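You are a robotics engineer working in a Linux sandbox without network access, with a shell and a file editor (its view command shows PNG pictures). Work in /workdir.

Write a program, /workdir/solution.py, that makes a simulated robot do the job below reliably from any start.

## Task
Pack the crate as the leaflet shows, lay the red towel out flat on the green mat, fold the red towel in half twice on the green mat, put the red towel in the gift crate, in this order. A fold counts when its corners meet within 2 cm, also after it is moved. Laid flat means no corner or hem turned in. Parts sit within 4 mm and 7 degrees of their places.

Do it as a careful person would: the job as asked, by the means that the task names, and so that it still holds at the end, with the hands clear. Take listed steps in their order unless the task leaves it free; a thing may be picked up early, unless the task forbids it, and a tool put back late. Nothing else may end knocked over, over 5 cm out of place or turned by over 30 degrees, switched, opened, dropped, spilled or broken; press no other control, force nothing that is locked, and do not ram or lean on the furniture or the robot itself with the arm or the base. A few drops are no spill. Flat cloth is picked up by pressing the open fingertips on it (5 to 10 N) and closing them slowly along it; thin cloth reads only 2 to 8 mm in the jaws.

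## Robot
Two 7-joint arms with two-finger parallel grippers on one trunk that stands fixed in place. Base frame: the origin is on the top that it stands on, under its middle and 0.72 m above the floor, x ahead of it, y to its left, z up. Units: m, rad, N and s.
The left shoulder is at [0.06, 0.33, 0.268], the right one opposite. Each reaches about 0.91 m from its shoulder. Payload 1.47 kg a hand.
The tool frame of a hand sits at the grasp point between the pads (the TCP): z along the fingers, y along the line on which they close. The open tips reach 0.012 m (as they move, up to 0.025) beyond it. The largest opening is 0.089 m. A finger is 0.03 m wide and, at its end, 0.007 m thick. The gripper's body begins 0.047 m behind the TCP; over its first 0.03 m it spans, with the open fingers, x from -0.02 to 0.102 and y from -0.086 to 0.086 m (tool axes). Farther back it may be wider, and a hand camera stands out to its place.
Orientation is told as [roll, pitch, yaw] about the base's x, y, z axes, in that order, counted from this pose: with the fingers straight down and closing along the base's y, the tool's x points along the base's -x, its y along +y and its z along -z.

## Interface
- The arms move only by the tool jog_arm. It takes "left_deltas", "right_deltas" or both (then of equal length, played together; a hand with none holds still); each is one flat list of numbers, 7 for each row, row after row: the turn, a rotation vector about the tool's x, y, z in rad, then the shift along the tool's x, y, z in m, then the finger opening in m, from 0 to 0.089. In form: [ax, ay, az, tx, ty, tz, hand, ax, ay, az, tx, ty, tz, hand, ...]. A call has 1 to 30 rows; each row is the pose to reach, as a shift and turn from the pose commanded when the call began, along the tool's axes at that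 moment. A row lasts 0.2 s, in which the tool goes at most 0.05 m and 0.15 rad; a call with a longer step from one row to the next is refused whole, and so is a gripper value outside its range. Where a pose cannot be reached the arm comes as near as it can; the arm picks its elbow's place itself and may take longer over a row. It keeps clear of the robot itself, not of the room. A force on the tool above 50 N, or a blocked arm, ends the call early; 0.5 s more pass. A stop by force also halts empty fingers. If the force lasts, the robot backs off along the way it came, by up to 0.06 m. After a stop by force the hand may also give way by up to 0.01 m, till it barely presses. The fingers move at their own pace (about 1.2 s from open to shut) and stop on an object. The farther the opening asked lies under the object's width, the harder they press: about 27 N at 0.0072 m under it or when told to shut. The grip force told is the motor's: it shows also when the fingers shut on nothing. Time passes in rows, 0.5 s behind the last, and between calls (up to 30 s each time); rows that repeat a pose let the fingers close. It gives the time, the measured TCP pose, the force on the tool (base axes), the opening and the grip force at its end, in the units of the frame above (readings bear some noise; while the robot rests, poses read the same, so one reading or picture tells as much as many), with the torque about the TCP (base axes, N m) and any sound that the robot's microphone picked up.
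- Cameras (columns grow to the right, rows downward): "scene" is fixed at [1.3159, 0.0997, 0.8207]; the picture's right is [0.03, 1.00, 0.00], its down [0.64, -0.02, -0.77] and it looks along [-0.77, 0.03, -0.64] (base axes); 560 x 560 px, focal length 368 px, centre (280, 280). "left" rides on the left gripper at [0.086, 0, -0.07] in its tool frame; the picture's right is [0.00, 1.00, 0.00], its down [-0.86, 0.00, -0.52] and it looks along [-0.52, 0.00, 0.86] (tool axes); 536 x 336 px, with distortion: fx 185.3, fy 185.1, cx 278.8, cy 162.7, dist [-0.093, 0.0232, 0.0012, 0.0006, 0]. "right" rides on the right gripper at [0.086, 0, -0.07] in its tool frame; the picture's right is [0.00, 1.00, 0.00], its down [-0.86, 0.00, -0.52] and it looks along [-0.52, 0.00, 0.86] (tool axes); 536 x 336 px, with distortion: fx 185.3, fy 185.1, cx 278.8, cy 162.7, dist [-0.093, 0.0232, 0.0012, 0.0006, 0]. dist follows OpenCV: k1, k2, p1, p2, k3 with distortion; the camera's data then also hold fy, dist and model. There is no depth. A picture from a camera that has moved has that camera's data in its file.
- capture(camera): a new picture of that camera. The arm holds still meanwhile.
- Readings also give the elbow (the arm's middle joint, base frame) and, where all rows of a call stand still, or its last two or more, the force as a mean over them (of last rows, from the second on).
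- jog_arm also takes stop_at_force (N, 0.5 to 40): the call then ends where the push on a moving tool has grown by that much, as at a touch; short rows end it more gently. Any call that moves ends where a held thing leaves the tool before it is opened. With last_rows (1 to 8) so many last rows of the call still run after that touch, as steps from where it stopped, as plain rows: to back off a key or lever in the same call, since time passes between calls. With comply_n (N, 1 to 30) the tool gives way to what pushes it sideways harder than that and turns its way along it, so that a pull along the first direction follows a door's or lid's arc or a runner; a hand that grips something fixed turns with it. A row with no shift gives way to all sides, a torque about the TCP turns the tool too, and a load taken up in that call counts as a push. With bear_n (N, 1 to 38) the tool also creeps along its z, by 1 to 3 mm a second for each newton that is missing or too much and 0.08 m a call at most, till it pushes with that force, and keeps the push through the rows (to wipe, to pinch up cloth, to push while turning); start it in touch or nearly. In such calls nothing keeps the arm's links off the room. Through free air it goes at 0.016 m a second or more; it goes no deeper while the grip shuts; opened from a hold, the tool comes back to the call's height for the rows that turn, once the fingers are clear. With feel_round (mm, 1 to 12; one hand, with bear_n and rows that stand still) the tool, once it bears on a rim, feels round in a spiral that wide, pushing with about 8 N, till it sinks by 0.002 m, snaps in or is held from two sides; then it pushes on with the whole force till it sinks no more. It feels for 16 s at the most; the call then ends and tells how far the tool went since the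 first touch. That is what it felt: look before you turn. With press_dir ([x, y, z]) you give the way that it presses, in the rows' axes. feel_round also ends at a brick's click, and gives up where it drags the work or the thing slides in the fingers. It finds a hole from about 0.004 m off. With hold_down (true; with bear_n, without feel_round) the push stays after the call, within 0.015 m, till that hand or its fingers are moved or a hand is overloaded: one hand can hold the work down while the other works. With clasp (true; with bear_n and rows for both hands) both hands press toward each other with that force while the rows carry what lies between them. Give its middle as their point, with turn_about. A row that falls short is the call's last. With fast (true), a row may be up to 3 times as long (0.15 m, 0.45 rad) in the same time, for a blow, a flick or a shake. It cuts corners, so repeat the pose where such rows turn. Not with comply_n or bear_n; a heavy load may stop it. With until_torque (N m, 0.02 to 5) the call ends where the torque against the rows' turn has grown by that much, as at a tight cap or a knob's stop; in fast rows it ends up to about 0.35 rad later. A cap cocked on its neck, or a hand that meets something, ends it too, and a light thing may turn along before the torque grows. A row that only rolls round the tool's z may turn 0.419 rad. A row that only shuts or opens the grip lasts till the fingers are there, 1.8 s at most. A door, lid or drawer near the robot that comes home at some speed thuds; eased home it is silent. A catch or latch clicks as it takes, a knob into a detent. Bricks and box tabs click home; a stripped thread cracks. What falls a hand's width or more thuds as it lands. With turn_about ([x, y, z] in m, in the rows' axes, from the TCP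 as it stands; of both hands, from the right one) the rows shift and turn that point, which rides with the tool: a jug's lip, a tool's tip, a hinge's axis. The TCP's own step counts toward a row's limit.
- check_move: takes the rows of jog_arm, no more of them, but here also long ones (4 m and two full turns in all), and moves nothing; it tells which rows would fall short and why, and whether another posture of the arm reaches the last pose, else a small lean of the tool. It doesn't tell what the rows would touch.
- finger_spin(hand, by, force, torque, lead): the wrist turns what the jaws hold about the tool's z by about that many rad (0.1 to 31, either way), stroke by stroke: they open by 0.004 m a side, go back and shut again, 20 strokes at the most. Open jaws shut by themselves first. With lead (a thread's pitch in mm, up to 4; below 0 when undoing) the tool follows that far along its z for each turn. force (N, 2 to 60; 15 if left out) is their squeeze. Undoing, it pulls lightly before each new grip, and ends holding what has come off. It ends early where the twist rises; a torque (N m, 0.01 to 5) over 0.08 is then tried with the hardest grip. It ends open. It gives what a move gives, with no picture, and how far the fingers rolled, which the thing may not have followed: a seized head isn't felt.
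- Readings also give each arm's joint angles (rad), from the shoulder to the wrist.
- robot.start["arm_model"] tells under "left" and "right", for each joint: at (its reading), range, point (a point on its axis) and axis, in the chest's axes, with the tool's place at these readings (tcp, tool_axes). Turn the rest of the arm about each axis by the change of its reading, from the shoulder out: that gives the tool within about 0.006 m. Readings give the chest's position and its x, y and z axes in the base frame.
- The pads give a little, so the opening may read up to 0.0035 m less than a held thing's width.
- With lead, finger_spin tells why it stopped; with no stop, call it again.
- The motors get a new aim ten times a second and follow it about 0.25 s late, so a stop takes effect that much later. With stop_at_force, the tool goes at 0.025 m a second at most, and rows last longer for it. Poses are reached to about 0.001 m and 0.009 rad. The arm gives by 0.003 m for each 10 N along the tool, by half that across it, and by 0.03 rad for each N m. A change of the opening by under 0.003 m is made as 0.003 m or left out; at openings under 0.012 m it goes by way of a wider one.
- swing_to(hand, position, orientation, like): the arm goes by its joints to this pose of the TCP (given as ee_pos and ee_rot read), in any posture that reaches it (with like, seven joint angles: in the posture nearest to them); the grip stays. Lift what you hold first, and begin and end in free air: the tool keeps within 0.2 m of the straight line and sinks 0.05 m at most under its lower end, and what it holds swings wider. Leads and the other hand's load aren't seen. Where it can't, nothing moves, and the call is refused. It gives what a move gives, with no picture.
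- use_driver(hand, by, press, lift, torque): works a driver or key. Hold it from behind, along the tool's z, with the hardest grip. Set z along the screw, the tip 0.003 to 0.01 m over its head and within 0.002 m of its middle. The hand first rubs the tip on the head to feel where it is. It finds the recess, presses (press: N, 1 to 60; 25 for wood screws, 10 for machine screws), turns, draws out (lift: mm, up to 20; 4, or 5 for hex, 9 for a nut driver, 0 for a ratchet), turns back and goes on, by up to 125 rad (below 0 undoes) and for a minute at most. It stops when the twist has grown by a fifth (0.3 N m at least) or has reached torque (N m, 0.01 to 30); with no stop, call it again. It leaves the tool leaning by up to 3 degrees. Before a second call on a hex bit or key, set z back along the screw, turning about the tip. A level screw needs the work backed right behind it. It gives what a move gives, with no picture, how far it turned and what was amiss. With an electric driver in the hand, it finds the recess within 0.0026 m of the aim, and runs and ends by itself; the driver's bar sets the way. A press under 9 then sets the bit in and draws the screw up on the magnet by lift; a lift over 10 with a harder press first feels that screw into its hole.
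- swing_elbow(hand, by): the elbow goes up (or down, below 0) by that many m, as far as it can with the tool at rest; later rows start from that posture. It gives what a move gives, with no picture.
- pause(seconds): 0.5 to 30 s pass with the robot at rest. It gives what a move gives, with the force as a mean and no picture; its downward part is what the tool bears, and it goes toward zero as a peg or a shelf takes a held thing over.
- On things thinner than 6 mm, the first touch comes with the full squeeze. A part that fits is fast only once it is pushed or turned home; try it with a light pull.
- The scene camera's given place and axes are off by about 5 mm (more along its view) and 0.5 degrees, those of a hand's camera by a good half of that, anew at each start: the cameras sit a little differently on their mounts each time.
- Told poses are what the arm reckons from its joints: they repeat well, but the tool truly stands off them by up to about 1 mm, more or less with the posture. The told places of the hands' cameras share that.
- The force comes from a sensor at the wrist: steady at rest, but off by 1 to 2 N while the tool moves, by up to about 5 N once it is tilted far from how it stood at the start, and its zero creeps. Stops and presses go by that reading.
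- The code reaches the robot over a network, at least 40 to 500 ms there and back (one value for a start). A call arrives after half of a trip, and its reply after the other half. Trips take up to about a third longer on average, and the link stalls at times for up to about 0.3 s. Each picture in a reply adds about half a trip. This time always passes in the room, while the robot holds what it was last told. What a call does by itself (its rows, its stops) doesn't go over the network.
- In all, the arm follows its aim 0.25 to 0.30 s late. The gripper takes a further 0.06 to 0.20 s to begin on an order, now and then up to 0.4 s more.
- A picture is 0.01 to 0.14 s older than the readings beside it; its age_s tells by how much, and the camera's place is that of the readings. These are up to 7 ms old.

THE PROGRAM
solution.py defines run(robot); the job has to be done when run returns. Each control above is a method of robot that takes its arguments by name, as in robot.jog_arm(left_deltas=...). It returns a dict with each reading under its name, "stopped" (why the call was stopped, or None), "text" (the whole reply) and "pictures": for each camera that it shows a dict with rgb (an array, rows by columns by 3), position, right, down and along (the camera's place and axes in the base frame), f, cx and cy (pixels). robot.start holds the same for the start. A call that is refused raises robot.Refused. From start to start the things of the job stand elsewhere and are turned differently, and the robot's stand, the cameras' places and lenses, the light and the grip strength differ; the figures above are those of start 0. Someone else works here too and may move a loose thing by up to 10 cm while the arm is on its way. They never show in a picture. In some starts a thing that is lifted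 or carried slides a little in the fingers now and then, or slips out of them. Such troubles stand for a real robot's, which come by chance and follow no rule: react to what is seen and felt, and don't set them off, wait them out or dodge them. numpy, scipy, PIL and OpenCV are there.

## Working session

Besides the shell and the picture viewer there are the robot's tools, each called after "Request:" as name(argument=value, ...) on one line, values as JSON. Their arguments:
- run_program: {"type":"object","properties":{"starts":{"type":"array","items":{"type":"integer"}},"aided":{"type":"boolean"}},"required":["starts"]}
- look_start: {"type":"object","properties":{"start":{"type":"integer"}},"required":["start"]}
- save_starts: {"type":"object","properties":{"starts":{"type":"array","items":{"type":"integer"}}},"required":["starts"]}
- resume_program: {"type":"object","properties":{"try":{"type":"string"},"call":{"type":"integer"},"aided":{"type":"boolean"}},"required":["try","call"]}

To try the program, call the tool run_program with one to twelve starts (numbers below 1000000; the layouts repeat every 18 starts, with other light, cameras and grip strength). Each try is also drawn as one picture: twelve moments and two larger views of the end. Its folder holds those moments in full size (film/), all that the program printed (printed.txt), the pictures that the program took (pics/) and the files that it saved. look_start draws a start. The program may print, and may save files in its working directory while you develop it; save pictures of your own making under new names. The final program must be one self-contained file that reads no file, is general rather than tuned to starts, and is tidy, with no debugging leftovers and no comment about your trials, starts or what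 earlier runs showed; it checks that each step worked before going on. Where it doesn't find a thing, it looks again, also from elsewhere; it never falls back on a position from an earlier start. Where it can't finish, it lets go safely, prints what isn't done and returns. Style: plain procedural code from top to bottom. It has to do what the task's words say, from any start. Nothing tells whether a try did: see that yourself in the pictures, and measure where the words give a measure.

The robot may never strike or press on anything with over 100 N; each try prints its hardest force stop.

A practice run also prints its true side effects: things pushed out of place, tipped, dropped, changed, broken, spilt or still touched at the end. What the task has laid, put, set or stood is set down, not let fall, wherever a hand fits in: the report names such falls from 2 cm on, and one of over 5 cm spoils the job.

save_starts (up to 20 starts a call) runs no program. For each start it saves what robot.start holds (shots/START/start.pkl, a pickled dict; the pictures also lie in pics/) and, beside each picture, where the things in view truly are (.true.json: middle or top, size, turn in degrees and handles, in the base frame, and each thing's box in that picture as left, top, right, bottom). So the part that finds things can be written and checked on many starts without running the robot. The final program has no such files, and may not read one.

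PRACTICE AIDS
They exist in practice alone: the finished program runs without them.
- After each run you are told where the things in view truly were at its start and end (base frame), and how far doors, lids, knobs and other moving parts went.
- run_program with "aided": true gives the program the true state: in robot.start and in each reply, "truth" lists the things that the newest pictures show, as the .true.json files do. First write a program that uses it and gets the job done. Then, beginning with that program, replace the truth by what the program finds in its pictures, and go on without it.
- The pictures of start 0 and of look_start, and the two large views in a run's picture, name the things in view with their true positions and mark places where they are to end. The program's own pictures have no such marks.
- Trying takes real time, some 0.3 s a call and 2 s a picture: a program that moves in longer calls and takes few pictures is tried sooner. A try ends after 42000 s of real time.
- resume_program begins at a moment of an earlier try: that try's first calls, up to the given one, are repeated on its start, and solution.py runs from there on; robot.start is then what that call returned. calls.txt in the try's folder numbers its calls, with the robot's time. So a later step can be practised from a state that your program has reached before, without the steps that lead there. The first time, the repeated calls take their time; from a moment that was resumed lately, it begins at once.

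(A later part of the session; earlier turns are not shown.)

```bash
cd /workdir && cat src/f_fold.py src/g_run.py; cat dev/t40.py
```

```text
# ---------------------------------------------------------------- folding it and putting it away

def fold_once(cells, cloth, picture):
    """Lifts the towel by the ends of its middle row, so that the halves hang together, and trails them down."""
    middle, axes, sides = frame_of(cells, cloth)
    flowers = (flowers_on(cells, cloth, picture) - middle) @ axes.T
    for hand, side in zip(HANDS, (1, -1)):
        end = np.array([side * (sides[0] / 2 - 0.018), 0.0])
        row = flowers[(abs(flowers - end) < (0.06, 0.013)).all(1), 1]
        end[1] = row.mean() if len(row) else 0.0
        pinch(hand, middle + end @ axes, axes[0], 0.05)
    direction, forth = unit(way(1, 0.06)), unit(way(0.06, -1))
    half = norm(held_at("left") - held_at("right")) / 2 * direction
    for far, z, leans, step in (
            (0.12, 0.14, (-0.3, -0.45), 0.03), (0.17, 0.19, (-0.5, -0.65), 0.03), (0.175, 0.16, (-0.5, -0.65), 0.03),
            (0.11, 0.115, (-0.3, -0.5), 0.015), (0.035, 0.04, (0.2, -0.2), 0.02), (0.0, 0.036, (0.4, -0.1), 0.006)):
        centre = on_mat(-0.018, -0.035, z) - far * forth
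        carry({hand: (place, reaching(hand, place, direction, lean * forth))
               for hand, place, lean in zip(HANDS, (centre + half, centre - half), leans)}, step)
        if z > 0.18:
            state["now"] = state["robot"].pause(seconds=1.5)
    note("ONCE", corners())


def fold_again():
    """The left hand takes its end of the first fold round to the other end, which turns that half over.

    It goes a little farther, which lifts the new fold off the mat, so that a finger can get at it.
    """
    left, right = (at_height(aim(hand)[0], 0) for hand in HANDS)
    right = right + 0.004 * unit(right - left)
    centre, half = (left + right) / 2, (left - right) / 2
    let_go(["right"], 0.028)
    stand_by("right")
    park("right")
    for angle, z, lean in ((0.25, 0.075, 0.15), (0.6, 0.075, 0.0), (1.0, 0.07, 0.0), (1.4, 0.06, 0.2),
                           (1.8, 0.056, 0.4), (2.2, 0.056, 0.5), (2.6, 0.056, 0.5), (2.9, 0.056, 0.5),
                           (np.pi + 0.03, 0.056, 0.5)):
        place = centre + np.cos(angle) * half + 0.95 * np.sin(angle) * np.cross(half, UP) + z * UP
        facing = turn(-angle * UP) @ unit(half)
        axes = reaching("left", place, facing, lean * np.cross(UP, facing))
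        carry({"left": (place, axes)}, 0.016 if angle < 2.7 else 0.008)
    let_go(["left"], 0.02)


def check_fold(cells, cloth, most):
    """The frame of the folded towel. Corners that do not meet make its outline too large."""
    frame = _, _, sides = frame_of(cells, cloth)
    excess = sides - TOWEL / 2
    note("FOLD", mm(frame[0]), excess, round(cloth.sum() * MAP_CELL ** 2 / sides.prod(), 3), corner_gaps(cells, cloth), rel())
    if (excess > most).any() or excess.min() < -0.015:
        raise Trouble("the corners of the folded towel do not meet")
    return frame


def open_corner(cells, cloth, picture):
    """The folded towel's outermost corner, and where the flowers lie from it along the towel's axes."""
    axes = frame_of(cells, cloth)[1]
    corner = cells[cloth][np.argmax(cells[cloth] @ axes.T @ (-1, 0.35))]
    return corner, (flowers_on(cells, cloth, picture) - corner) @ axes.T


def top_slide(before, after):
    """How far the top layer's flowers have slid from the outermost corner, and how well they then match."""
    before, after = before[(abs(before) < (0.14, 0.122)).all(1)] @ (1, 1j), after @ (1, 1j)

    def match(guess):
        moved = before * np.exp(1j * guess[2]) + complex(*guess[:2])
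        return np.exp(-(abs(moved[:, None] - after).min(1, initial=1.0) / 0.006) ** 2).mean()

    best = max(product(np.arange(-0.008, 0.025, 0.002), np.arange(-0.016, 0.037, 0.002),
                       np.arange(-0.12, 0.13, 0.02)), key=lambda guess: match(guess) - 0.5 * norm(guess[:2]))
    return np.array(best[:2]), match(best)


def draw_top(spot, facing, shift):
    """Draws the folded towel's top layer along by shift, with the shut fingers set lightly on a spot."""
    place, axes = fingertips_on("left", spot, facing)
    travel("left", place + 0.032 * UP, axes, 0.1, 0.0)
    descend("left", place[2], 1.0, step=0.001)
    move("left", aim("left")[0] + shift, step=0.003)
    rise("left", 0.1)


def clamp_fold():
    """Takes all four layers at the middle of the last fold: one finger pins them, the other turns the fold up.

    A fold that lies too flat for that is lifted by drawing at the top layer. Gives the flowers as they lay before.
    """
    flowers = None
    for number, bite in enumerate((0.02, 0.02, 0.018, 0.021, 0.017, 0.034)):
        view = towel_map(-0.1)
        middle, (out, far), sides = check_fold(*view[:2], (0.013, 0.01))
        flowers = open_corner(*view)[1] if flowers is None else flowers
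        edge = middle + sides[0] / 2 * out
        travel("left", *viewpoint(at_height(edge, 0.2) + 0.05 * far, heading(-far), 0.1), 0.1, OPEN)
        cells = grid(edge, 0.1, MAP_CELL) + (MAT_TOP + 0.006) * UP
        band = (np.abs((cells - edge) @ np.c_[out, far]) < (0.016, 0.025)).all(-1)
        edge = edge + (cloth_on(look("left"), cells)[band].mean() - 0.5) * 0.032 * out
        note("edge", mm(edge), bite)
        gather("left", edge + (0.004 - bite / 2) * out, far, bite + 0.008, toward=-out)
        caught = opening("left")
        if 0.0035 < caught < 0.0065 or (number > 2 and caught > 0.0028):
            return flowers
        let_go(["left"], 0.03)
        if caught < 0.003 and number < 3:
            draw_top(middle + 0.015 * far, far, -0.006 * out)
    raise Trouble("the folded towel was not caught by all its layers")


def crate_view():
    return drawn_in("left", *viewpoint(at_height(shifted(state["crate"], 0, BAY_Y), 0.23), heading(way(0, -1)), 0.4))


def bay_map():
    """A grid round the large compartment, the towel's part of it and the picture."""
    state["asked"]["left"] = OPEN
    look_at_crate(crate_view)
    cells, picture = grid(shifted(state["crate"], 0, BAY_Y), 0.2, MAP_CELL) + (FLOOR + 0.006) * UP, look("left")
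    picture["free"] &= ~coloured(picture, "wood")
    return cells, cloth_on(picture, cells), picture


def in_bay(cells, reach):
    """Which cells lie within that reach, along and across, of the large compartment's middle."""
    middle, axes = level_frame(shifted(state["crate"], 0, BAY_Y))
    return (np.abs((cells - middle) @ axes)[..., :2] < reach).all(-1)


def stow():
    """Draws the folded towel by its last fold over the crate's wall into the large compartment."""
    look_at_crate(crate_view)
    flowers = clamp_fold()
    for x, z, lean, step in ((0.295, 0.06, 0.1, 0.015), (0.185, 0.095, 0.25, 0.02), (0.065, 0.095, 0.25, 0.015),
                             (-0.025, 0.08, 0.25, 0.012), (-0.072, 0.06, 0.1, 0.01), (-0.089, 0.046, 0.0, 0.008)):
        place, yaw = at_height(shifted(state["crate"], x, BAY_Y), z), state["crate"][2]
        carry({"left": (place, reaching("left", place, along(yaw + np.pi / 2), lean * along(yaw)))}, step)
        note("SEE", x, look("left") and rel(), opening("left"))
    let_go(["left"], 0.036)
    square_up(flowers)


def square_up(flowers):
    """Checks the towel in the crate. A top layer that has slid, or shows a pleat, is drawn back."""
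    for draws in range(4):
        view = cells, cloth, _ = bay_map()
        if not cloth.any() or in_bay(cells[cloth], (0.122, 0.1)).mean() < 0.99:
            raise Trouble("the towel does not lie in the crate")
        axes = check_fold(cells, cloth, (0.014, 0.016))[1]      # from so near, the thick folds look wider
        corner, flowers_now = open_corner(*view)
        slide, match = top_slide(flowers, flowers_now)
        note("slide", mm(corner), slide, round(match, 2))
        if match < (0.75 if draws else 0.87):
            slide = np.array([max(slide[0], 0.014), slide[1]])
        elif norm(slide) < 0.0115 + 0.001 * draws:
            return
        if draws < 3:
            draw_top(corner + (slide + (0.055, -0.05)) @ axes, axes[1], -slide @ axes)
    raise Trouble("the corners of the towel no longer meet")


def take_back():
    """Fetches a towel that lies badly in the crate back onto the mat."""
    for span in (0.05, 0.07, 0.07):
        cells, cloth, _ = bay_map()
        inner = cells[(cv2.erode(cloth.astype(np.uint8), disc(8)) > 0) & in_bay(cells, (0.07, 0.06))]
        if not len(inner):
            return
        middle = inner[np.argmin(np.linalg.norm(inner - inner.mean(0), axis=1))]
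        gather("left", middle, along(state["crate"][2] + np.pi / 2), span)
        if holds_cloth("left"):
            drag_out("left")
            return
    raise Trouble("the towel could not be taken out of the crate again")
# ---------------------------------------------------------------- the job

ATTEMPTS = 6


def put_towel_away():
    for attempt in range(ATTEMPTS):
        try:
            if attempt:
                put_down()
                take_back()
            view = lay_out()
            note("FLAT", corners())
            fold_once(*view)
            fold_again()
            stow()
            note("STOWED")
            return
        except (Trouble, state["robot"].Refused) as trouble:
            note("TROUBLE", trouble, corners())
            print("With the towel:", trouble)
    raise Trouble("the towel did not come to lie folded in the crate")


def withdraw():
    """Sets down what the hands still hold, opens them and takes them out of the way."""
    for hand in HANDS[::-1]:
        try:
            if grip_force(hand) > 5:
                descend(hand, 0.04, 3.0)
                set_fingers(hand, min(opening(hand) + 0.025, OPEN))
            rise(hand, CARRY_HEIGHT)
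            clear_away(hand)
        except (Trouble, state["robot"].Refused) as trouble:
            print(f"The {hand} hand stays where it is: {trouble}.")


def run(robot):
    state.update(robot=robot, now=robot.start, aim={}, asked=dict.fromkeys(HANDS, OPEN),
                 mount={hand: np.zeros(6) for hand in HANDS}, gains={hand: np.ones(3) for hand in HANDS},
                 places={}, feet={}, tried=[], chance=np.random.default_rng(0))
    undone = "packing the crate, and spreading, folding and packing the towel"
    try:
        pack_crate(survey(robot.start))
        note("PACKED")
        undone = "spreading, folding and packing the towel"
        put_towel_away()
    except (Trouble, robot.Refused) as trouble:
        print(f"Not done: {undone} ({trouble}).")
    withdraw()
from off import *
def measure_corner(cells, cloth, signs):
    middle, axes, _ = frame_of(cells, cloth)
    out = signs * ((cells[cloth] - middle) @ axes.T)
    out = out[out.sum(1) > out.sum(1).max() - 0.03]
    return middle + signs * out.max(0) @ axes, (out.max(0).sum() - out.sum(1).max()) / 2 ** 0.5
for run,call,mat,CL,I in pickle.load(open('/tmp/gapset.pkl','rb')):
    state['mat']=mat; cells=grid(on_mat(0,0.035),0.4,MAP_CELL)+(MAT_TOP+0.002)*UP
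    P,G=zip(*[measure_corner(cells,CL[k%2],CORNERS[k]) for k in range(4)])
    print(run[:3],run[-4:],call,'tips',np.round(np.array(G)*1e3).astype(int),'narrow',[round(1e3*(TOWEL[1]-norm(P[k]-P[k+2]))) for k in (0,1)],'over',[round(1e3*(mat_place(P[k])[1]-0.173)) for k in (2,3)],'short',[round(1e3*(TOWEL[0]-norm(P[k]-P[k+1]))) for k in (0,2)],'z',*[z for _,z in I if z!='?'])
```

```bash
cd /workdir && cat src/a_motion.py; cat verbose.py; cat dev/extra.py; cat dev/ed.py; cat dev/off.py
```

```text
"""Packs the gift crate, lays the towel flat, folds it twice and puts it into the crate."""
from itertools import product

import cv2
import numpy as np
from scipy import ndimage
from scipy.optimize import least_squares
from scipy.spatial.transform import Rotation
from scipy.special import expit

UP = np.array([0.0, 0.0, 1.0])
DOWN_POSE = np.diag([-1.0, 1.0, -1.0])      # tool axes at roll = pitch = yaw = 0
CAMERA_AT = np.array([0.086, 0.0, -0.07])   # hand camera, in the tool frame
HANDS = ("left", "right")
OTHER = {"left": "right", "right": "left"}
SHOULDER = {"left": np.array([0.06, 0.33, 0.268]), "right": np.array([0.06, -0.33, 0.268])}
JOINT_SENSE = {"left": -1, "right": 1}     # the arms mirror each other
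OPEN = 0.089
WRIST = 0.247          # how far the wrist lies behind the grasp point
CARRY_HEIGHT = 0.19    # of a hand that takes a part over the others
SAFE_HEIGHT = 0.34     # of a hand that passes over the leaflet

state = {}      # the robot, its last readings, the openings asked and what was found so far


class Trouble(Exception):
    """A step could not be finished."""


# ---------------------------------------------------------------- geometry

def turn(vector):
    return cv2.Rodrigues(np.asarray(vector, float))[0]


def turn_between(a, b):
    """Rotation vector, in base axes, that takes the axes a to the axes b."""
    return Rotation.from_matrix(b @ a.T).as_rotvec()


def along(angle):
    return np.array([np.cos(angle), np.sin(angle), 0.0])


def heading(vector):
    return np.arctan2(vector[1], vector[0])


def norm(vector):
    return float(np.linalg.norm(vector))


def unit(vector):
    return vector / max(norm(vector), 1e-9)


def wrap(angle, period=2 * np.pi):
    return (angle + period / 2) % period - period / 2


def at_height(point, z):
    return np.array([point[0], point[1], z])


def beside(point, start, end):
    """How far a point lies from the stretch between two others, seen from above."""
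    out, stretch = point[:2] - start[:2], end[:2] - start[:2]
    return norm(out - np.clip(out @ unit(stretch), 0, norm(stretch)) * unit(stretch))


def tool_axes(yaw, lean=(0, 0, 0)):
    """Fingers down at that yaw, then tipped toward the level vector lean by its length."""
    return turn(np.cross(lean, UP)) @ turn(yaw * UP) @ DOWN_POSE


def yaw_and_lean(axes):
    fingers = axes[:, 2]
    lean = unit(at_height(fingers, 0)) * np.arccos(np.clip(-fingers[2], -1, 1))
    return heading(-(turn(np.cross(UP, lean)) @ axes)[:, 0]), lean


# ---------------------------------------------------------------- moving the arms

def pose(hand):
    now = state["now"]
    axes = Rotation.from_euler("xyz", now[hand + "_ee_rot"]).as_matrix() @ DOWN_POSE
    return np.array(now[hand + "_ee_pos"]), axes


def aim(hand):
    return state["aim"].get(hand) or pose(hand)


def opening(hand):
    return state["now"][hand + "_gripper_width"]


def grip_force(hand):
    return state["now"][hand + "_grip_force"]


def force(hand):
    return np.array(state["now"][hand + "_force"])


def wrench(hand):
    return np.array([state["now"][hand + "_force"], state["now"][hand + "_ft_torque"]])


def tip_length(width):
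    """How far the fingertips reach beyond the grasp point at an opening."""
    return np.interp(width, [0.015, 0.03, 0.045, 0.06, 0.075, OPEN], [0.025, 0.0247, 0.0235, 0.0212, 0.0172, 0.012])


def bearing_of(hand, place):
    return heading(place[:2] - SHOULDER[hand][:2])


def distance_of(hand, place):
    return norm(place[:2] - SHOULDER[hand][:2])


def wrist_reach(hand, place, axes):
    return norm(place - WRIST * axes[:, 2] - SHOULDER[hand])


def cramped(hand, place, axes):
    """Whether a pose brings the wrist so near the shoulder that the elbow has to swing down."""
    return wrist_reach(hand, place, axes) < 0.2


def deltas(hand, rows):
    """Rows of (place, axes, opening) in the form that the arm takes; turns may pass half a round."""
    (here, axes), flat, last = aim(hand), [], np.zeros(3)
    for place, row_axes, width in rows:
        twist = axes.T @ turn_between(axes, row_axes)
        last = min(twist, twist - 2 * np.pi * unit(twist), key=lambda other: norm(other - last))
        flat += [*last, *(axes.T @ (place - here)), width]
    return {hand + "_deltas": [float(value) for value in flat]}


def play(paths, **options):
    """Runs rows of (place, axes[, opening]) for one or both hands; tells whether it was stopped."""
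    if any(cramped(hand, *row[:2]) and not cramped(hand, *aim(hand)) for hand in paths for row in paths[hand]):
        raise Trouble("a hand would come too near its own base")
    count = max(len(rows) for rows in paths.values())
    for first in range(0, count, 30):
        orders = {}
        for hand, rows in paths.items():
            part = []
            for row in (rows + rows[-1:] * count)[first:min(first + 30, count)]:
                if len(row) > 2:
                    state["asked"][hand] = row[2]
                part.append((*row[:2], state["asked"][hand]))
            orders.update(deltas(hand, part))
            state["aim"][hand] = part[-1][:2]
        state["now"] = state["robot"].jog_arm(**orders, **options)
        for hand in paths:
            follow_aim(hand, bool(state["now"]["stopped"] or "bear_n" in options))
        if state["now"]["stopped"] or "out of reach" in state["now"]["text"]:
            return True
    return False


def follow_aim(hand, lost):
    """Keeps track of the commanded pose, which the readings only show in coarse steps."""
    (place, axes), (true_place, true_axes) = aim(hand), pose(hand)
    shift, twist = true_place - place, turn_between(axes, true_axes)
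    lost = lost or norm(shift) > 0.01 or norm(twist) > 0.06
    share = 1.0 if lost else 0.2 if norm(force(hand)) < 1.5 else 0.0
    state["aim"][hand] = place + share * shift, turn(share * twist) @ axes


def line(start, end, step=0.04, count=None):
    shift, twist = end[0] - start[0], turn_between(start[1], end[1])
    count = count or int(max(norm(shift) / step, norm(twist) / 0.13)) + 1
    return [(start[0] + shift * k / count, turn(twist * k / count) @ start[1])
            for k in range(1, count + 1)]


def polar(hand, place, axes):
    """A pose about the shoulder. The yaw is counted so that the last joint never meets its stop."""
    out = place - SHOULDER[hand]
    bearing = heading(out)
    yaw, lean = yaw_and_lean(axes)
    return np.r_[norm(out[:2]), bearing, place[2], (yaw - bearing) % (2 * np.pi),
                 (turn(-bearing * UP) @ lean)[:2]]


def arc(hand, start, end, straight=False):
    """Rows that lead round the arm's own base; with straight, they leave the line only where the base is near."""
    a, b = polar(hand, *start), polar(hand, *end)
    wrist = np.pi - JOINT_SENSE[hand] * state["now"][hand + "_joint angles"][6]
    a[3] = wrist + wrap(a[3] - wrist)
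    for count in range(1, 300):
        rows = []
        for k in range(count + 1):
            reach, bearing, z, yaw, lean_x, lean_y = a + (b - a) * k / count
            if straight:
                chord = start[0] + (end[0] - start[0]) * k / count
                reach, bearing = max(distance_of(hand, chord), min(reach, 0.28)), bearing_of(hand, chord)
            rows.append((at_height(SHOULDER[hand] + reach * along(bearing), z),
                         tool_axes(yaw + bearing, turn(bearing * UP) @ [lean_x, lean_y, 0])))
        if all(norm(q[0] - p[0]) < 0.04 and norm(turn_between(p[1], q[1])) < 0.13
               for p, q in zip(rows, rows[1:])):
            return rows[1:]


def move(hand, place, axes=None, width=None, step=0.04, **options):
    if width is not None:
        state["asked"][hand] = width
    start = aim(hand)
    return play({hand: line(start, (place, start[1] if axes is None else axes), step)}, **options)


def drawn_in(hand, place, axes, most=0.7):
    """A pose, drawn toward the base if the arm would else be stretched."""
    while wrist_reach(hand, place, axes) > most and distance_of(hand, place) > 0.3:
        place = place - 0.01 * along(bearing_of(hand, place))
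    return place, axes


def raised(hand, place, axes, height):
    return drawn_in(hand, at_height(place, max(height, place[2])), axes, max(0.66, wrist_reach(hand, place, axes)))


def travel(hand, place, axes, height=None, width=None):
    """Up to a clear height, round the base, and down to the place. A part is carried over the table."""
    if width is not None:
        state["asked"][hand] = width
    mend_posture(hand)
    start = aim(hand)
    if height is None:
        height = max(CARRY_HEIGHT, start[0][2])
    lifted, above = raised(hand, *start, height), raised(hand, place, axes, height)
    rows = line(start, lifted) if height > start[0][2] + 0.002 else []
    rows += arc(hand, lifted, above, straight=bool(state["places"]) and grip_force(hand) > 5)
    rows += line(above, (place, axes)) if above[0][2] > place[2] + 0.002 else []
    if play({hand: rows}):
        raise Trouble(state["now"]["stopped"] or f"the {hand} arm does not reach that far")
    raise_elbow(hand)


def descend(hand, z, touch, step=0.005):
    """Straight down to z, or till the push has grown by touch; tells whether it met something."""
    place, axes = aim(hand)
    touched = move(hand, at_height(place, z), step=step, stop_at_force=touch)
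    if touched:
        place, axes = line((place, axes), pose(hand), count=2)[0]
        state["aim"][hand] = at_height(place, pose(hand)[0][2]), axes
    return touched


def rise(hand, z):
    move(hand, at_height(aim(hand)[0], max(z, aim(hand)[0][2])))


def set_fingers(hand, width):
    play({hand: [(*aim(hand), width)]})


def can_reach(hand, place, axes):
    rows = arc(hand, aim(hand), (at_height(place, max(place[2], 0.15)), axes))
    rows = rows[::-1][::len(rows) // 10 + 1][::-1] + [(place, axes)]
    orders = deltas(hand, [(*row, state["asked"][hand]) for row in rows])
    return "short" not in state["robot"].check_move(**orders)["text"]


def wrist_turn(hand, place, yaw):
    """How far a yaw at that place turns the wrist from the middle of its range."""
    return abs(wrap(yaw - bearing_of(hand, place) - np.pi))


def come_to_rest(hand):
    """An arm that has swung by its joints still moves a little when the call ends."""
    state["now"] = state["robot"].pause(seconds=1.0)
    follow_aim(hand, True)


def raise_elbow(hand):
    """Brings an elbow that has swung out sideways back over the line from shoulder to wrist."""
    place, axes = pose(hand)
    sideways = np.cross(UP, unit(at_height(place - WRIST * axes[:, 2] - SHOULDER[hand], 0)))
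    if abs((np.array(state["now"][hand + "_elbow"]) - SHOULDER[hand]) @ sideways) > 0.06:
        state["robot"].swing_elbow(hand=hand, by=0.3)
        come_to_rest(hand)


def mend_posture(hand):
    """Turns back an upper arm that has swung round its shoulder: from there the elbow would sink."""
    if abs(state["now"][hand + "_joint angles"][2]) < np.pi / 2:
        return
    out = at_height(aim(hand)[0] - SHOULDER[hand], 0)
    rise(hand, 0.2)
    move(hand, aim(hand)[0] + max(0.0, 0.34 - norm(out)) * unit(out))
    now, joints = state["now"], state["now"][hand + "_joint angles"]
    like = [float(JOINT_SENSE[hand] * heading(out)), 0.0, 0.0, joints[3], 0.0, joints[5], joints[6]]
    try:
        state["robot"].swing_to(hand=hand, position=list(now[hand + "_ee_pos"]),
                                orientation=list(now[hand + "_ee_rot"]), like=like)
    except state["robot"].Refused:
        return
    come_to_rest(hand)
"python verbose.py [minutes]: self-contained solution.py that keeps the notes and writes log.txt"
import glob,sys
s='\n\n'.join(open(f).read() for f in sorted(glob.glob('/workdir/src/*.py')))
h=open('/workdir/dev/h.py').read(); spy=h[h.index('class Spy'):h.index('def source')]
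spy=spy.replace("t=time.time(); s.n+=1","t=time.time(); s.n+=1\n            if t-T0[0]>%d: raise TimeoutError('practice time is up')"%(60*int(sys.argv[1])))
s+='''

import time,pickle,traceback
np.set_printoptions(precision=4,suppress=True,linewidth=170)
T0=[0]
'''+spy+'''
def note(*a):
    state['robot'].note(*a)
    if a[0]=='FLAT' and thing('red towel'): ORDER[:]=[{(0,0):0,(0,1):1,(1,1):2,(1,0):3}[(int(toM(p)[0]>0),int(toM(p)[1]>0.03))] for p in thing('red towel')[0]['own_corners']]
    if 'mat' in state and 'crate' in state: pickle.dump({**{k:state[k] for k in ('mount','gains','mat','crate')},'hanging':on_mat(-0.15,0.02)},open('cal.pkl','wb'))
def thing(name): return [t for t in state['robot'].truth or [] if t['name']==name]
def toM(p):
    d=np.array(p)-on_mat(0,0); return np.array([d@way(1,0),d@way(0,1),d[2]])
def mm(p): return '(%d,%d,%d)'%tuple(np.round(toM(p)*1e3))
def corners():
    t=thing('red towel')
    return (' '.join(map(mm,t[0]['own_corners'])),t[0]['lies_open'],t[0]['top_z']) if t else ''
def rel():
    t=thing('red towel')
    if not t: return ''
    c=np.array([toM(p) for p in t[0]['own_corners']])*1e3; c=c[np.argsort(ORDER)] if ORDER else c
    return ' '.join('(%d,%d,%d)'%tuple(p) for p in np.round(np.r_[c[:1],c[1:]-c[0]*[1,1,0]])), round(max(norm(a-b) for a in c for b in c)), t[0]['top_z']
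ORDER=[]
def part(name): return [(t['centre'],t['yaw'],t['tilt'],t['foot_top_z'][0]) for t in thing(name.replace("first ","").replace("second ",""))]
job=run
def run(robot):
    T0[0]=time.time()
    try: job(Spy(robot))
    except Exception as e:
        print('CRASH',repr(e)); note('FAILED',repr(e),[(x.name,x.lineno) for x in traceback.extract_tb(e.__traceback__)][1:7])
    note('END',round((time.time()-T0[0])/60),'min',time.strftime('%H:%M'))
'''
if len(sys.argv)>2: s+='\nimport os,re\nSTART=int((re.findall(r"start(\\d+)",os.getcwd()) or [0])[-1])\n'+open(sys.argv[2]).read()
open('/workdir/solution.py','w').write(s)
def pack_crate(pictures): pass
"tiny editor for src/: replace whole functions or strings"
import re
class F:
    def __init__(s,p): s.p='/workdir/src/'+p; s.s=open(s.p).read()
    def sub(s,name,new):
        m=re.search(r'^def %s\(.*?(?=^def |^# -----|^[A-Z_]+(, [A-Z_]+)* = |\Z)'%name,s.s,re.S|re.M); assert m,name
        s.s=s.s[:m.start()]+(new.strip('\n')+'\n\n\n' if new else '')+s.s[m.end():]; return s
    def rep(s,a,b):
        assert s.s.count(a)==1,(s.s.count(a),a); s.s=s.s.replace(a,b); return s
    def __enter__(s): return s
    def __exit__(s,t,*a):
        if t is None: open(s.p,'w').write(s.s.rstrip('\n')+'\n')
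import sys; sys.path.insert(0,'/workdir')
from dev.h import *
import json,os
from mont import mont
state.update(mount={h:np.zeros(6) for h in HANDS},gains={h:np.ones(3) for h in HANDS})
def load(f):
    d=json.load(open(f[:-4]+'.json')); d['rgb']=cv2.imread(f)[:,:,::-1]
    p=prepared(d,'left' if 'left' in f else 'right'); p['file']=f; return p
def loadrun(run): return [load(f) for f in sorted(glob.glob(f'/workdir/runs/{run}/pics/*.png')) if 'scene' not in f]
def truth(s):
    T={}
    for f in glob.glob(f'/workdir/shots/{s%18}/pics/*.true.json'):
        for t in json.load(open(f))['things']:
            p=np.array(t.get('centre',t.get('top'))); L=T.setdefault(t['name'],[])
            if not any(np.allclose(p,q) for q in L): L.append(p)
    return T
def overlay(pic,items,sc=2):
    im=cv2.resize(pic['rgb'][:,:,::-1].clip(0,255).astype(np.uint8),None,fx=sc,fy=sc,interpolation=cv2.INTER_CUBIC)
    for outline,frame,colour in items:
        v,f,q,n,w=find_edges(pic,outline,frame,colour,1.5); uv=project(pic,frame[0]+outline[:,0]@frame[1].T)
        for a,b,o in zip(uv[v],q[v],f[v]):
            cv2.circle(im,tuple(np.round((a+.5)*sc-.5).astype(int).tolist()),1,(255,0,0),-1)
            if o: cv2.circle(im,tuple(np.round((b+.5)*sc-.5).astype(int).tolist()),1,(0,0,255),-1)
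    return im
def noted(run,rx,n=1):
    "for each note that matches: (line, call, files of the last n captures)"
    fs=sorted(glob.glob(f'/workdir/runs/{run}/pics/*.png'),key=lambda f:int(os.path.basename(f).split('_')[0]))[3:]; k=0; out=[]
    cal=f'/workdir/dev/cal/{run.split("start")[1]}.pkl'
    cal=f'/workdir/runs/{run}/cal.pkl' if os.path.exists(f'/workdir/runs/{run}/cal.pkl') else cal
    if os.path.exists(cal): state.update(pickle.load(open(cal,'rb')))
    for l in open(f'/workdir/runs/{run}/log.txt'):
        if l[:1].isdigit(): call=int(l.split()[0]); k+=l.split()[1]=='capture'
        elif re.search(rx,l): out.append((l.strip(),call,fs[k-n:k]))
    return out
def bgr(p): return p['rgb'][:,:,::-1].clip(0,255).astype(np.uint8)
class R:
    def note(s,*a): print(*a[2:],end=' ')
state['robot']=R(); state['chance']=np.random.default_rng(0)
```

```bash
cd /workdir/dev && python t40.py | tail -70; cat dry.py; cd ..; cat dev/t31.py
```

```text
140 1013 587 tips [15  4  3  6] narrow [2, -4] over [3, -6] short [4, -2] z 24 11 1 1
140 1013 608 tips [3 2 3 4] narrow [-2, -4] over [3, -6] short [6, -1] z 15 11 1 1
140 1022 534 tips [3 5 4 7] narrow [14, 10] over [0, -30] short [6, 2] z 2 2 1 2
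140 1022 562 tips [3 3 3 3] narrow [4, 1] over [2, 2] short [3, 2] z 2 1 1 -2
140 1023 370 tips [6 4 3 2] narrow [5, -1] over [-5, -7] short [1, 2] z 18 13 13 1
140 1024 479 tips [9 6 1 3] narrow [7, 3] over [-4, -9] short [1, 11] z 19 10 8 3
140 1029 425 tips [ 4  5 10  4] narrow [2, -2] over [2, -13] short [15, 0] z 20 9 1 1
140 1029 440 tips [2 6 6 2] narrow [2, -2] over [2, -13] short [15, 0] z 20 10 1 1
140 1030 329 tips [6 4 2 2] narrow [3, -2] over [1, -7] short [0, 5] z 7 8 8 2
141 1013 558 tips [3 4 5 6] narrow [2, 2] over [12, -7] short [4, 4] z 7 12 -2 1
141 1013 573 tips [ 1  5  1 18] narrow [5, -5] over [10, 18] short [-1, 1] z 7 10 0 -2
141 1026 662 tips [1 4 2 6] narrow [-1, 5] over [2, -5] short [-1, 0] z 13 13 1 1
141 1034 336 tips [4 6 4 4] narrow [2, 1] over [-2, -11] short [3, -4] z 10 9 1 1
141 1035 363 tips [10  2  3  4] narrow [-1, -1] over [4, -5] short [-1, 0] z 1 7 1 1
141 1036 572 tips [3 5 1 4] narrow [0, 0] over [1, -16] short [0, 1] z 6 13 1 6
141 1039 537 tips [4 4 8 3] narrow [12, 2] over [-10, -8] short [-2, 5] z 17 12 19 1
141 1039 754 tips [6 4 3 7] narrow [3, 6] over [1, -7] short [3, 0] z 20 16 1 1
141 1039 769 tips [6 5 3 6] narrow [5, 6] over [0, -7] short [5, 3] z 20 16 1 1
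141 1040 336 tips [6 5 2 5] narrow [2, -2] over [1, -10] short [5, 0] z 15 5 1 1
148 1044 392 tips [ 5 10  5  4] narrow [-2, -1] over [4, -13] short [3, 1] z 4 10 4 1
148 1046 348 tips [3 5 3 4] narrow [-2, -1] over [0, -11] short [0, 1] z 14 10 1 1
148 1047 329 tips [3 3 2 6] narrow [2, -2] over [0, -7] short [0, 1] z 15 6 1 1
148 1048 386 tips [ 3  3 13  3] narrow [10, 0] over [8, -13] short [1, 5] z 1 13 5 1
148 1048 422 tips [3 3 2 1] narrow [-2, 1] over [18, -14] short [1, 1] z 1 12 2 1
148 1050 407 tips [2 4 3 4] narrow [-1, 4] over [2, -14] short [10, 7] z 13 22 1 1
148 1053 510 tips [11  4  3  7] narrow [2, 2] over [-5, -9] short [1, -3] z 10 7 3 1
148 1056 444 tips [4 2 3 3] narrow [3, 5] over [-1, -9] short [12, -1] z 19 4 1 3
149 1047 221 tips [2 2 4 3] narrow [32, 31] over [-23, -9] short [-2, 0] z 5 7 1 1
149 1047 247 tips [8 3 3 1] narrow [6, -2] over [-24, -10] short [4, 0] z 20 7 1 1
149 1048 175 tips [1 1 1 3] narrow [-2, -1] over [-12, -9] short [0, 2] z 10 10 13 1
149 1049 285 tips [4 6 4 3] narrow [19, 17] over [-9, -30] short [9, 12] z 1 12 1 1
149 1049 313 tips [6 7 4 4] narrow [25, 39] over [-19, -97] short [6, 10] z 1 1 1 -2
149 1050 186 tips [5 2 3 3] narrow [0, -1] over [-9, -8] short [0, 17] z 17 10 1 1
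149 1053 195 tips [1 4 5 2] narrow [3, -3] over [-7, 13] short [5, 2] z 14 1 1 6
149 1056 167 tips [10  2  2  5] narrow [2, -2] over [-11, -9] short [2, 2] z 21 12 1 1
149 1057 292 tips [ 3  4 17  2] narrow [33, 30] over [-14, -8] short [6, 6] z 3 3 1 2
149 1060 165 tips [7 3 0 3] narrow [3, -1] over [-14, -9] short [-1, 5] z 17 9 8 1
149 1105 129 tips [11  2  4  2] narrow [-3, -2] over [-2, -8] short [-2, 1] z 21 11 1 1
149 1105 140 tips [3 2 4 2] narrow [-1, -1] over [-6, -8] short [-1, -1] z 15 11 1 1
150 2000 322 tips [7 3 3 2] narrow [1, -2] over [-7, -11] short [-2, 3] z
150 2001 668 tips [ 2  3  1 10] narrow [15, -4] over [-14, -5] short [-1, 3] z
150 2001 811 tips [ 5 13  3  4] narrow [13, 0] over [-12, 9] short [-2, 1] z
150 2001 839 tips [5 4 2 3] narrow [10, 4] over [-14, 3] short [-1, 0] z
150 2002 489 tips [ 4 10  8  8] narrow [-3, 0] over [-9, 13] short [2, 0] z
150 2002 518 tips [ 3 11  9 11] narrow [33, -1] over [-26, 12] short [-1, -1] z
150 2002 554 tips [3 7 8 8] narrow [30, -2] over [-23, 1] short [1, 0] z
150 2002 581 tips [4 7 8 6] narrow [30, -2] over [-23, -1] short [-1, 0] z
150 2002 900 tips [ 4  5  5 11] narrow [20, 4] over [-10, 8] short [-1, 4] z
150 2002 1091 tips [ 1  9 14  2] narrow [0, -1] over [-1, -13] short [1, 2] z
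150 2002 1110 tips [ 2  4 14  4] narrow [1, 0] over [6, -14] short [0, 0] z
150 2003 348 tips [6 2 6 2] narrow [-1, -3] over [17, -9] short [-1, 2] z
150 2004 461 tips [4 9 6 3] narrow [3, 16] over [-9, -10] short [1, 3] z
150 2004 680 tips [10  6  2 10] narrow [-3, 0] over [-4, 8] short [-1, 10] z
150 2005 801 tips [4 8 4 4] narrow [34, 40] over [-9, -35] short [4, 6] z
150 2005 820 tips [7 7 5 3] narrow [1, 7] over [-7, -73] short [9, 0] z
150 2006 345 tips [13  5  5  2] narrow [22, 1] over [-14, -10] short [14, 12] z
150 2006 363 tips [1 4 4 1] narrow [5, -1] over [-15, -9] short [3, 12] z
150 2007 590 tips [ 3 12 10  6] narrow [-1, 1] over [-8, -11] short [6, 33] z
150 2007 621 tips [ 2  9 32  5] narrow [61, 11] over [27, -18] short [1, -1] z
150 2008 576 tips [ 4 10  6  3] narrow [2, 6] over [-9, -6] short [14, 3] z
150 2009 647 tips [6 2 3 3] narrow [4, 4] over [0, -7] short [6, 1] z
150 2010 348 tips [3 4 2 5] narrow [34, 31] over [-24, -13] short [-1, 2] z
150 2010 374 tips [5 3 3 3] narrow [3, -2] over [-24, -16] short [3, 0] z
150 2011 359 tips [12  5  3 13] narrow [26, -1] over [-10, -16] short [-1, -2] z
150 2011 380 tips [ 5  4  4 12] narrow [26, 0] over [-10, -16] short [2, -4] z
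150 2011 401 tips [ 6  4  3 12] narrow [27, 0] over [-11, -16] short [0, -2] z
150 2011 606 tips [13  6  1 11] narrow [6, -2] over [1, -10] short [-2, 0] z
150 2011 627 tips [ 8  6  1 12] narrow [5, -1] over [1, -8] short [-2, -1] z
from off import *
import dev.h as H
run=sys.argv[1]; noted(run,'xxx')
for t,L in truth(int(run[-4:])).items():
    if 'leaf' in t or 'rack' in t or 'towel' in t: print(t,[mm(p) for p in L])
G=lay_out.__globals__
state.update(aim={h:(SHOULDER[h]+[0.4,0,0.05],tool_axes(np.pi)) for h in HANDS},asked={h:0 for h in HANDS},places={},tried=[],now={'stopped':None})
def j(h): state['now'][h+'_joint angles']=[0]*6+[JOINT_SENSE[h]*(np.pi-polar(h,*aim(h))[3])]
for h in HANDS: j(h)
import inspect
def play(paths,**o):
    who=[f.function for f in inspect.stack()[1:-1]][::-1]
    for h,rows in paths.items():
        r=[wrist_reach(h,*x[:2]) for x in rows]; w=[wrist_turn(h,x[0]-WRIST*x[1][:,2],yaw_and_lean(x[1])[0]) for x in rows]
        state['aim'][h]=rows[-1][:2]; j(h)
        if max(r)>0.695 or min(r)<0.2 or max(w)>2.6: print(' ',who,h,mm(rows[-1][0]),'reach %.3f..%.3f turn %.2f lean %.2f'%(min(r),max(r),max(w),norm(yaw_and_lean(rows[-1][1])[1])))
def low():
    state['aim']['right']=hanging_place(0.44),level_hand('right'); return 0.45
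G.update(play=play,raise_elbow=lambda h:0,mend_posture=lambda h:0,holds_cloth=lambda h:True,opening=lambda h:0.004,grip_force=lambda h:25,note=lambda *a:0,corners=lambda:0,pose=aim,take_lowest=low,
  take_free_corner=lambda *a:pinch_corner('left',on_mat(0.1,0),way(-1,0)),tighten=lambda *a:norm(held_at('left')-held_at('right'))+0.05,look=lambda h:0,rel=lambda:0,clamp_fold=lambda:(gather('left',on_mat(-0.03,0.02),way(0,1),0.028),draw_top(on_mat(-0.12,0.035),way(0,1),way(-0.006,0))),square_up=lambda f:0,follow_crate=lambda:1)
state['robot'].pause=lambda **k:state['now']
def T(n,f):
    print(n)
    try: f()
    except Trouble as e: print('  TROUBLE',e,[(x.name,x.lineno) for x in traceback.extract_tb(e.__traceback__)][2:])
import traceback
for a in (0,0.12,0.16,-0.16,-0.1):
    p=viewpoint(on_mat(a,0.035,0.36),heading(way(0,-1)),0.2); print(a,round(wrist_reach('left',*p),3),mm(p[0]),mm(drawn_in('left',*p)[0]))
p=viewpoint(at_height(shifted(state["crate"], 0, BAY_Y), 0.23), heading(way(0, -1)), 0.4); print(wrist_reach('left',*p),mm(p[0]),mm(crate_view()[0]))
T('diag',lambda:lay_by_diagonal(()))
d=lambda a:way(np.cos(np.radians(a)),np.sin(np.radians(a)))
if base_in_way(): T('hem1',lambda:lay_by_hem((on_mat(-0.125,-0.22),d(70),None),(on_mat(-0.1,0.15),d(300),0.1),d(0)))
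else:
  T('hem1',lambda:lay_by_hem((on_mat(-0.22,-0.11),d(15),None),(on_mat(0.12,0.07),d(260),0.1),d(-55)))
  T('hem2',lambda:lay_by_hem((on_mat(-0.115,0.05),d(280),0.1),(on_mat(0.2,-0.17),d(160),0.2),d(235)))
  T('flat',lambda:lay_by_hem((on_mat(-0.21,0.03),d(-40),0.1),(on_mat(0.18,0.07),d(230),0.1),d(275)))
cells=grid(on_mat(0,0.035),0.4,MAP_CELL); uv=mat_place(cells)
T('smooth',lambda:smooth_corners(cells,(abs(uv-(-0.01,0.035))<TOWEL/2).all(-1),np.ones(4)))
G.update(frame_of=lambda *a:(on_mat(-0.01,0.035),np.array([way(1,0),way(0,1)]),TOWEL),flowers_on=lambda *a:np.zeros((1,3)))
T('once',lambda:fold_once(0,0,0)); T('again',fold_again); T('stow',stow)
T('dragL',lambda:drag_out('left')); T('dragR',lambda:drag_out('right'))
state['aim']={h:(p,reaching(h,p,f)) for h,p,f in (('left',on_mat(0.1,0,0.2),d(180)),('right',on_mat(-0.2,0,0.2),d(0)))}; T('put',put_down)
import glob,re,os,sys,numpy as np
def pts(l): return np.array([[int(x) for x in m] for m in re.findall(r'\((-?\d+),(-?\d+),(-?\d+)\)',l)])
for d in sorted(glob.glob('/workdir/runs/%s_start*'%sys.argv[1])):
    out=[]
    for l in open(d+'/log.txt'):
        if l.startswith('# lowest'):
            if not out or out[-1]!='D': out.append('D')
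        elif l.startswith('# taut') and out[-1]=='D': out[-1]='D'+l.split()[2][2:4]
        elif l.startswith('# FLAT'): out.append('FLAT')
        elif l.startswith('# gaps'): out.append('g'+str([round(float(x)*1e3) for x in re.findall(r'\d\.\d*',l)]).replace(' ',''))
        elif l.startswith('# smoothed'): out.append('s')
        elif l.startswith('# slide'): out.append('S'+l.split(')')[1].strip().replace('  ',' '))
        elif l.startswith('# edge'): out.append('e')
        elif l.startswith('# END'): out.append(l[2:].strip())
        elif l.startswith('# TROUBLE') and out: out.append('[T:'+l[10:36]+']')
        elif l.startswith('# hem'):
            E=pts(l); out.append('%d'%np.linalg.norm(E[0]-E[1])+('h' if E[0][1]==-220 else '')+('!' if 'True' in l else ''))
    print(os.path.basename(d).replace('_start',':'),' '.join(out))
```

```bash
cd /workdir && ls bak | tail -8; grep -n "bear_n" bak/14[7-9]/*.py bak/14[7-9]/*/*.py 2>/dev/null | head; f=$(ls bak/148/e_towel.py bak/148/src/e_towel.py 2>/dev/null | head -1); sed -n '/^def fingertips_on/,/^def lay_out/p' $f; cat dev/t37.py; grep -n "def stand_by" -A12 src/*.py; grep -n "def park" -A12 src/*.py; grep -n "def times_tried" -A5 src/*.py
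```

```text
131
132
133
140
141
148
149
150
bak/148/a_motion.py:159:            follow_aim(hand, bool(state["now"]["stopped"] or "bear_n" in options))
bak/148/d_pack.py:550:    move(hand, aim(hand)[0] + 0.03 * unit(at_height(goal - middle, 0)), step=0.003, bear_n=3.0)
bak/148/e_towel.py:189:        play({hand: [row(width, z) for width in widths]}, bear_n=PRESS, press_dir=list(-axes[2]))
bak/148/e_towel.py:549:            move(hand, aim(hand)[0] - shift * far, step=0.003, bear_n=3.0, press_dir=list(-axes[2]))
bak/148/f_fold.py:87:        play({"left": rows}, bear_n=PRESS, press_dir=list(-aim("left")[1][2]))
bak/149/a_motion.py:159:            follow_aim(hand, bool(state["now"]["stopped"] or "bear_n" in options))
bak/149/d_pack.py:550:    move(hand, aim(hand)[0] + 0.03 * unit(at_height(goal - middle, 0)), step=0.003, bear_n=3.0)
bak/149/e_towel.py:184:        play({hand: [row(width, z) for width in widths]}, bear_n=PRESS, press_dir=list(-axes[2]))
def fingertips_on(hand, spot, facing):
    """The pose in which the shut fingers just touch the mat at a spot."""
    axes = reaching(hand, at_height(spot, 0.03), facing)
    lowest = 0.007 * abs(axes[2, 1]) + 0.015 * abs(axes[2, 0])
    return at_height(spot, MAT_TOP + lowest) - tip_length(0) * axes[:, 2], axes


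def lift_off(hand):
    move(hand, aim(hand)[0] - 0.06 * aim(hand)[1][:, 2])
    back_off(hand)
    if hand == "right":
        stand_by(hand)


def draw_nearer(cells, cloth):
    """Draws each end of the towel that overhangs the mat's far edge back, with the fingertips on its near corner."""
    middle, (out, far), sides = frame_of(cells, cloth)
    for hand, side in zip(HANDS, (1, -1)):
        corner = middle + (side * sides[0] * out + sides[1] * far) / 2
        shift = mat_place(corner)[1] - MAT_SIZE[1] / 2 + 0.005
        if shift > 0.011:
            place, axes = fingertips_on(hand, corner - 0.035 * side * out - (sides[1] - 0.035 + shift) * far, far)
            approach(hand, place + shift * far + 0.03 * UP, axes, 0.0)
            descend(hand, place[2] - 0.008, 2.0, step=0.002)
            move(hand, aim(hand)[0] - shift * far, step=0.003, bear_n=3.0, press_dir=list(-axes[2]))
            note("drawn", hand, shift, corners())
            lift_off(hand)


def smooth_corners(cells, cloth, gaps):
    """Strokes the corners that are amiss outward with the shut fingers, and pats them down."""
    middle, (out, far), _ = frame_of(cells, cloth)
    far_edge = np.percentile((cells[cloth] - middle) @ far, 98.5) + 0.004
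    for side, end in CORNERS[gaps > 0.85 * FLAT_GAP]:
        corner = middle + side * (TOWEL[0] / 2 - 0.008) * out + (far_edge - (end < 0) * TOWEL[1]) * far
        hand = "right" if side < 0 and (end < 0 or not base_in_way()) else "left"
        inward = -unit(end * far + 0.3 * side * out)
        while distance_of(hand, corner) < 0.09:
            corner = corner + 0.002 * inward
        place, axes = fingertips_on(hand, corner, far)
        approach(hand, place + 0.13 * inward + 0.06 * UP, axes, 0.0)
        move(hand, place + 0.11 * inward + 0.005 * UP, step=0.015)
        move(hand, place + 0.008 * inward + 0.004 * UP, step=0.01)
        descend(hand, place[2] - 0.008, 3.0, step=0.001)
        note("smoothed", hand, mm(corner), corners())
        lift_off(hand)


def corner_gaps(cells, cloth):
    """How much is missing from each corner of the towel's outline or, at a near one, from its width."""
    middle, axes, sides = frame_of(cells, cloth)
    gaps = []
    for signs in CORNERS:
        out = signs * ((cells[cloth] - middle) @ axes.T) - sides / 2
        width = np.clip(1 - abs(out[:, 0] + 0.028) / 0.02, 0, 1).sum() * MAP_CELL ** 2 / 0.02
        out = out[(out > -0.06).all(1)]
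        gap = (out.max(0).sum() - out.sum(1).max()) / 2 ** 0.5 if len(out) else 1.0
        gaps.append(max(gap, (signs[1] < 0) * (TOWEL[1] - width)))
    return np.array(gaps)


def spread_out(cells, cloth, short):
    """Whether the towel lies as a rectangle that lacks no more than short of its length and width."""
    middle, _, sides = frame_of(cells, cloth)
    full = cloth.sum() * MAP_CELL ** 2 / sides.prod()
    if full > 0.9: note("spread", mm(middle), sides, round(full, 3), corner_gaps(cells, cloth), beyond_mat(cells, cloth))
    return (sides > TOWEL - short).all() and full > 0.95


def beyond_mat(cells, cloth):
    return (np.abs(mat_place(cells[cloth])) - np.array(MAT_SIZE) / 2).max()


def lay_out():
from off import *
ims=[]
for run,want in (('148_start1050',247),('148_start1056',239),('148_start1056',297),('149_start1052',95),('149_start1054',256),('149_start1057',138),('149_start1059',282),('150_start2001',239),('150_start2002',637),('150_start2008',391),('150_start2009',462),('150_start2004',528)):
    l,call,fs=[n for n in noted(run,r'^# map',1) if n[1]==want][0]
    p=load(fs[-1]); cells=grid(on_mat(0,0.035),0.4,MAP_CELL)+(MAT_TOP+0.002)*UP; cloth=cloth_on(p,cells); R=right_angles(cells,cloth); fl=flowers_on(cells,cloth,p)
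    held=on_mat(-0.125,-0.22,0.002); held[2]=cells[0,0,2]
    print(run,call,l[6:75])
    for r in [c for c in R if norm(c[0]-held)>0.1]+[(held,unit(cells[cloth].mean(0)-held),None)]:
        for lf in R:
            L,hem=norm(lf[0]-r[0]),unit(lf[0]-r[0])
            if L<0.28 or mat_place(r[0])[0]>-0.1 or mat_place(lf[0])[1]<-0.1: continue
            across=np.cross(UP,hem)*np.sign(np.cross(hem,r[1]+lf[1])[2])
            print('   ',mm(r[0]),mm(lf[0]),'L %.3f dir %.2f %.2f share %.2f mis %.2f'%(L,r[1]@hem,-lf[1]@hem,row_share(fl,r[0],lf[0],across),lf[2]),'' if arms_clear(r[0],lf[0]) else 'ARMS',''if can_pinch('left',lf[0]+TIP_DEPTH*lf[1]) else 'NOL',''if r[2] is None or can_pinch('right',r[0]+TIP_DEPTH*r[1]) else 'NOR')
    hu,hv=0.22,0.22; u=np.linspace(hu,-hu,390); v=np.linspace(hv,-hv,390)-0.03
    P=on_mat(0,0,0.002)+u[None,:,None]*way(1,0)+v[:,None,None]*way(0,1); uv=project(p,P).astype(np.float32)
    im=cv2.remap(cv2.imread(fs[-1]),uv[...,0],uv[...,1],cv2.INTER_CUBIC)
    px=lambda c:(int((hu-c[0])/2/hu*390),int((hv-0.03-c[1])/2/hv*390))
    for a in fl:
        for b in fl:
            if abs(norm(a-b)-PITCH)<0.0025: cv2.line(im,px(mat_place(a)),px(mat_place(b)),(255,0,0),1)
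    cv2.putText(im,f'{run[:3]} {run[-4:]} {call}',(3,380),0,0.5,(255,0,0),2); ims.append(im)
cv2.imwrite('/workdir/viz/a.png',np.vstack([np.hstack(ims[i:i+4]) for i in range(0,len(ims),4)]))
src/d_pack.py:23:def stand_by(hand):
src/d_pack.py-24-    """Waits beside the mat, past the leaflet, from where the hand can go down on a straight way."""
src/d_pack.py-25-    bearing = bearing_of(hand, state["mat"]) + (0.4 if hand == "left" else -0.4)
src/d_pack.py-26-    place = at_height(SHOULDER[hand] + 0.5 * along(bearing), SAFE_HEIGHT)
src/d_pack.py-27-    travel(hand, place, tool_axes(bearing + np.pi), min(aim(hand)[0][2] + 0.1, SAFE_HEIGHT))
src/d_pack.py-28-
src/d_pack.py-29-
src/d_pack.py-30-def views_round(hand, place, z):
src/d_pack.py-31-    """Pictures of a place from its four sides, as far as the arm reaches them."""
src/d_pack.py-32-    yaws = sorted(place[2] + np.pi / 2 * np.arange(4), key=lambda yaw: (yaw - bearing_of(hand, place)) % (2 * np.pi))
src/d_pack.py-33-    pictures = []
src/d_pack.py-34-    for yaw, eye_z, aside in zip(yaws, z + np.array([0.0, 0.03, -0.02, 0.01]), (0.05, -0.05, 0.05, -0.05)):
src/d_pack.py-35-        view = viewpoint(at_height(place, eye_z) + aside * along(yaw + np.pi / 2), yaw, 0.35)
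src/d_pack.py:16:def park(hand):
src/d_pack.py-17-    bearing, distance = (1.31, 0.46) if hand == "left" else (-0.26, 0.33)
src/d_pack.py-18-    place = at_height(SHOULDER[hand] + distance * along(bearing), SAFE_HEIGHT)
src/d_pack.py-19-    if norm(aim(hand)[0] - place) > 0.01:
src/d_pack.py-20-        travel(hand, place, tool_axes(bearing + np.pi), SAFE_HEIGHT)
src/d_pack.py-21-
src/d_pack.py-22-
src/d_pack.py-23-def stand_by(hand):
src/d_pack.py-24-    """Waits beside the mat, past the leaflet, from where the hand can go down on a straight way."""
src/d_pack.py-25-    bearing = bearing_of(hand, state["mat"]) + (0.4 if hand == "left" else -0.4)
src/d_pack.py-26-    place = at_height(SHOULDER[hand] + 0.5 * along(bearing), SAFE_HEIGHT)
src/d_pack.py-27-    travel(hand, place, tool_axes(bearing + np.pi), min(aim(hand)[0][2] + 0.1, SAFE_HEIGHT))
src/d_pack.py-28-
src/d_pack.py:539:def times_tried(place):
src/d_pack.py-540-    return sum(norm((place - tried)[:2]) < 0.015 for tried in state["tried"])
src/d_pack.py-541-
src/d_pack.py-542-
src/d_pack.py-543-def slide_clear(hand, middle):
src/d_pack.py-544-    """Draws a board that lies flat toward open ground, with the fingertips on it."""
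```

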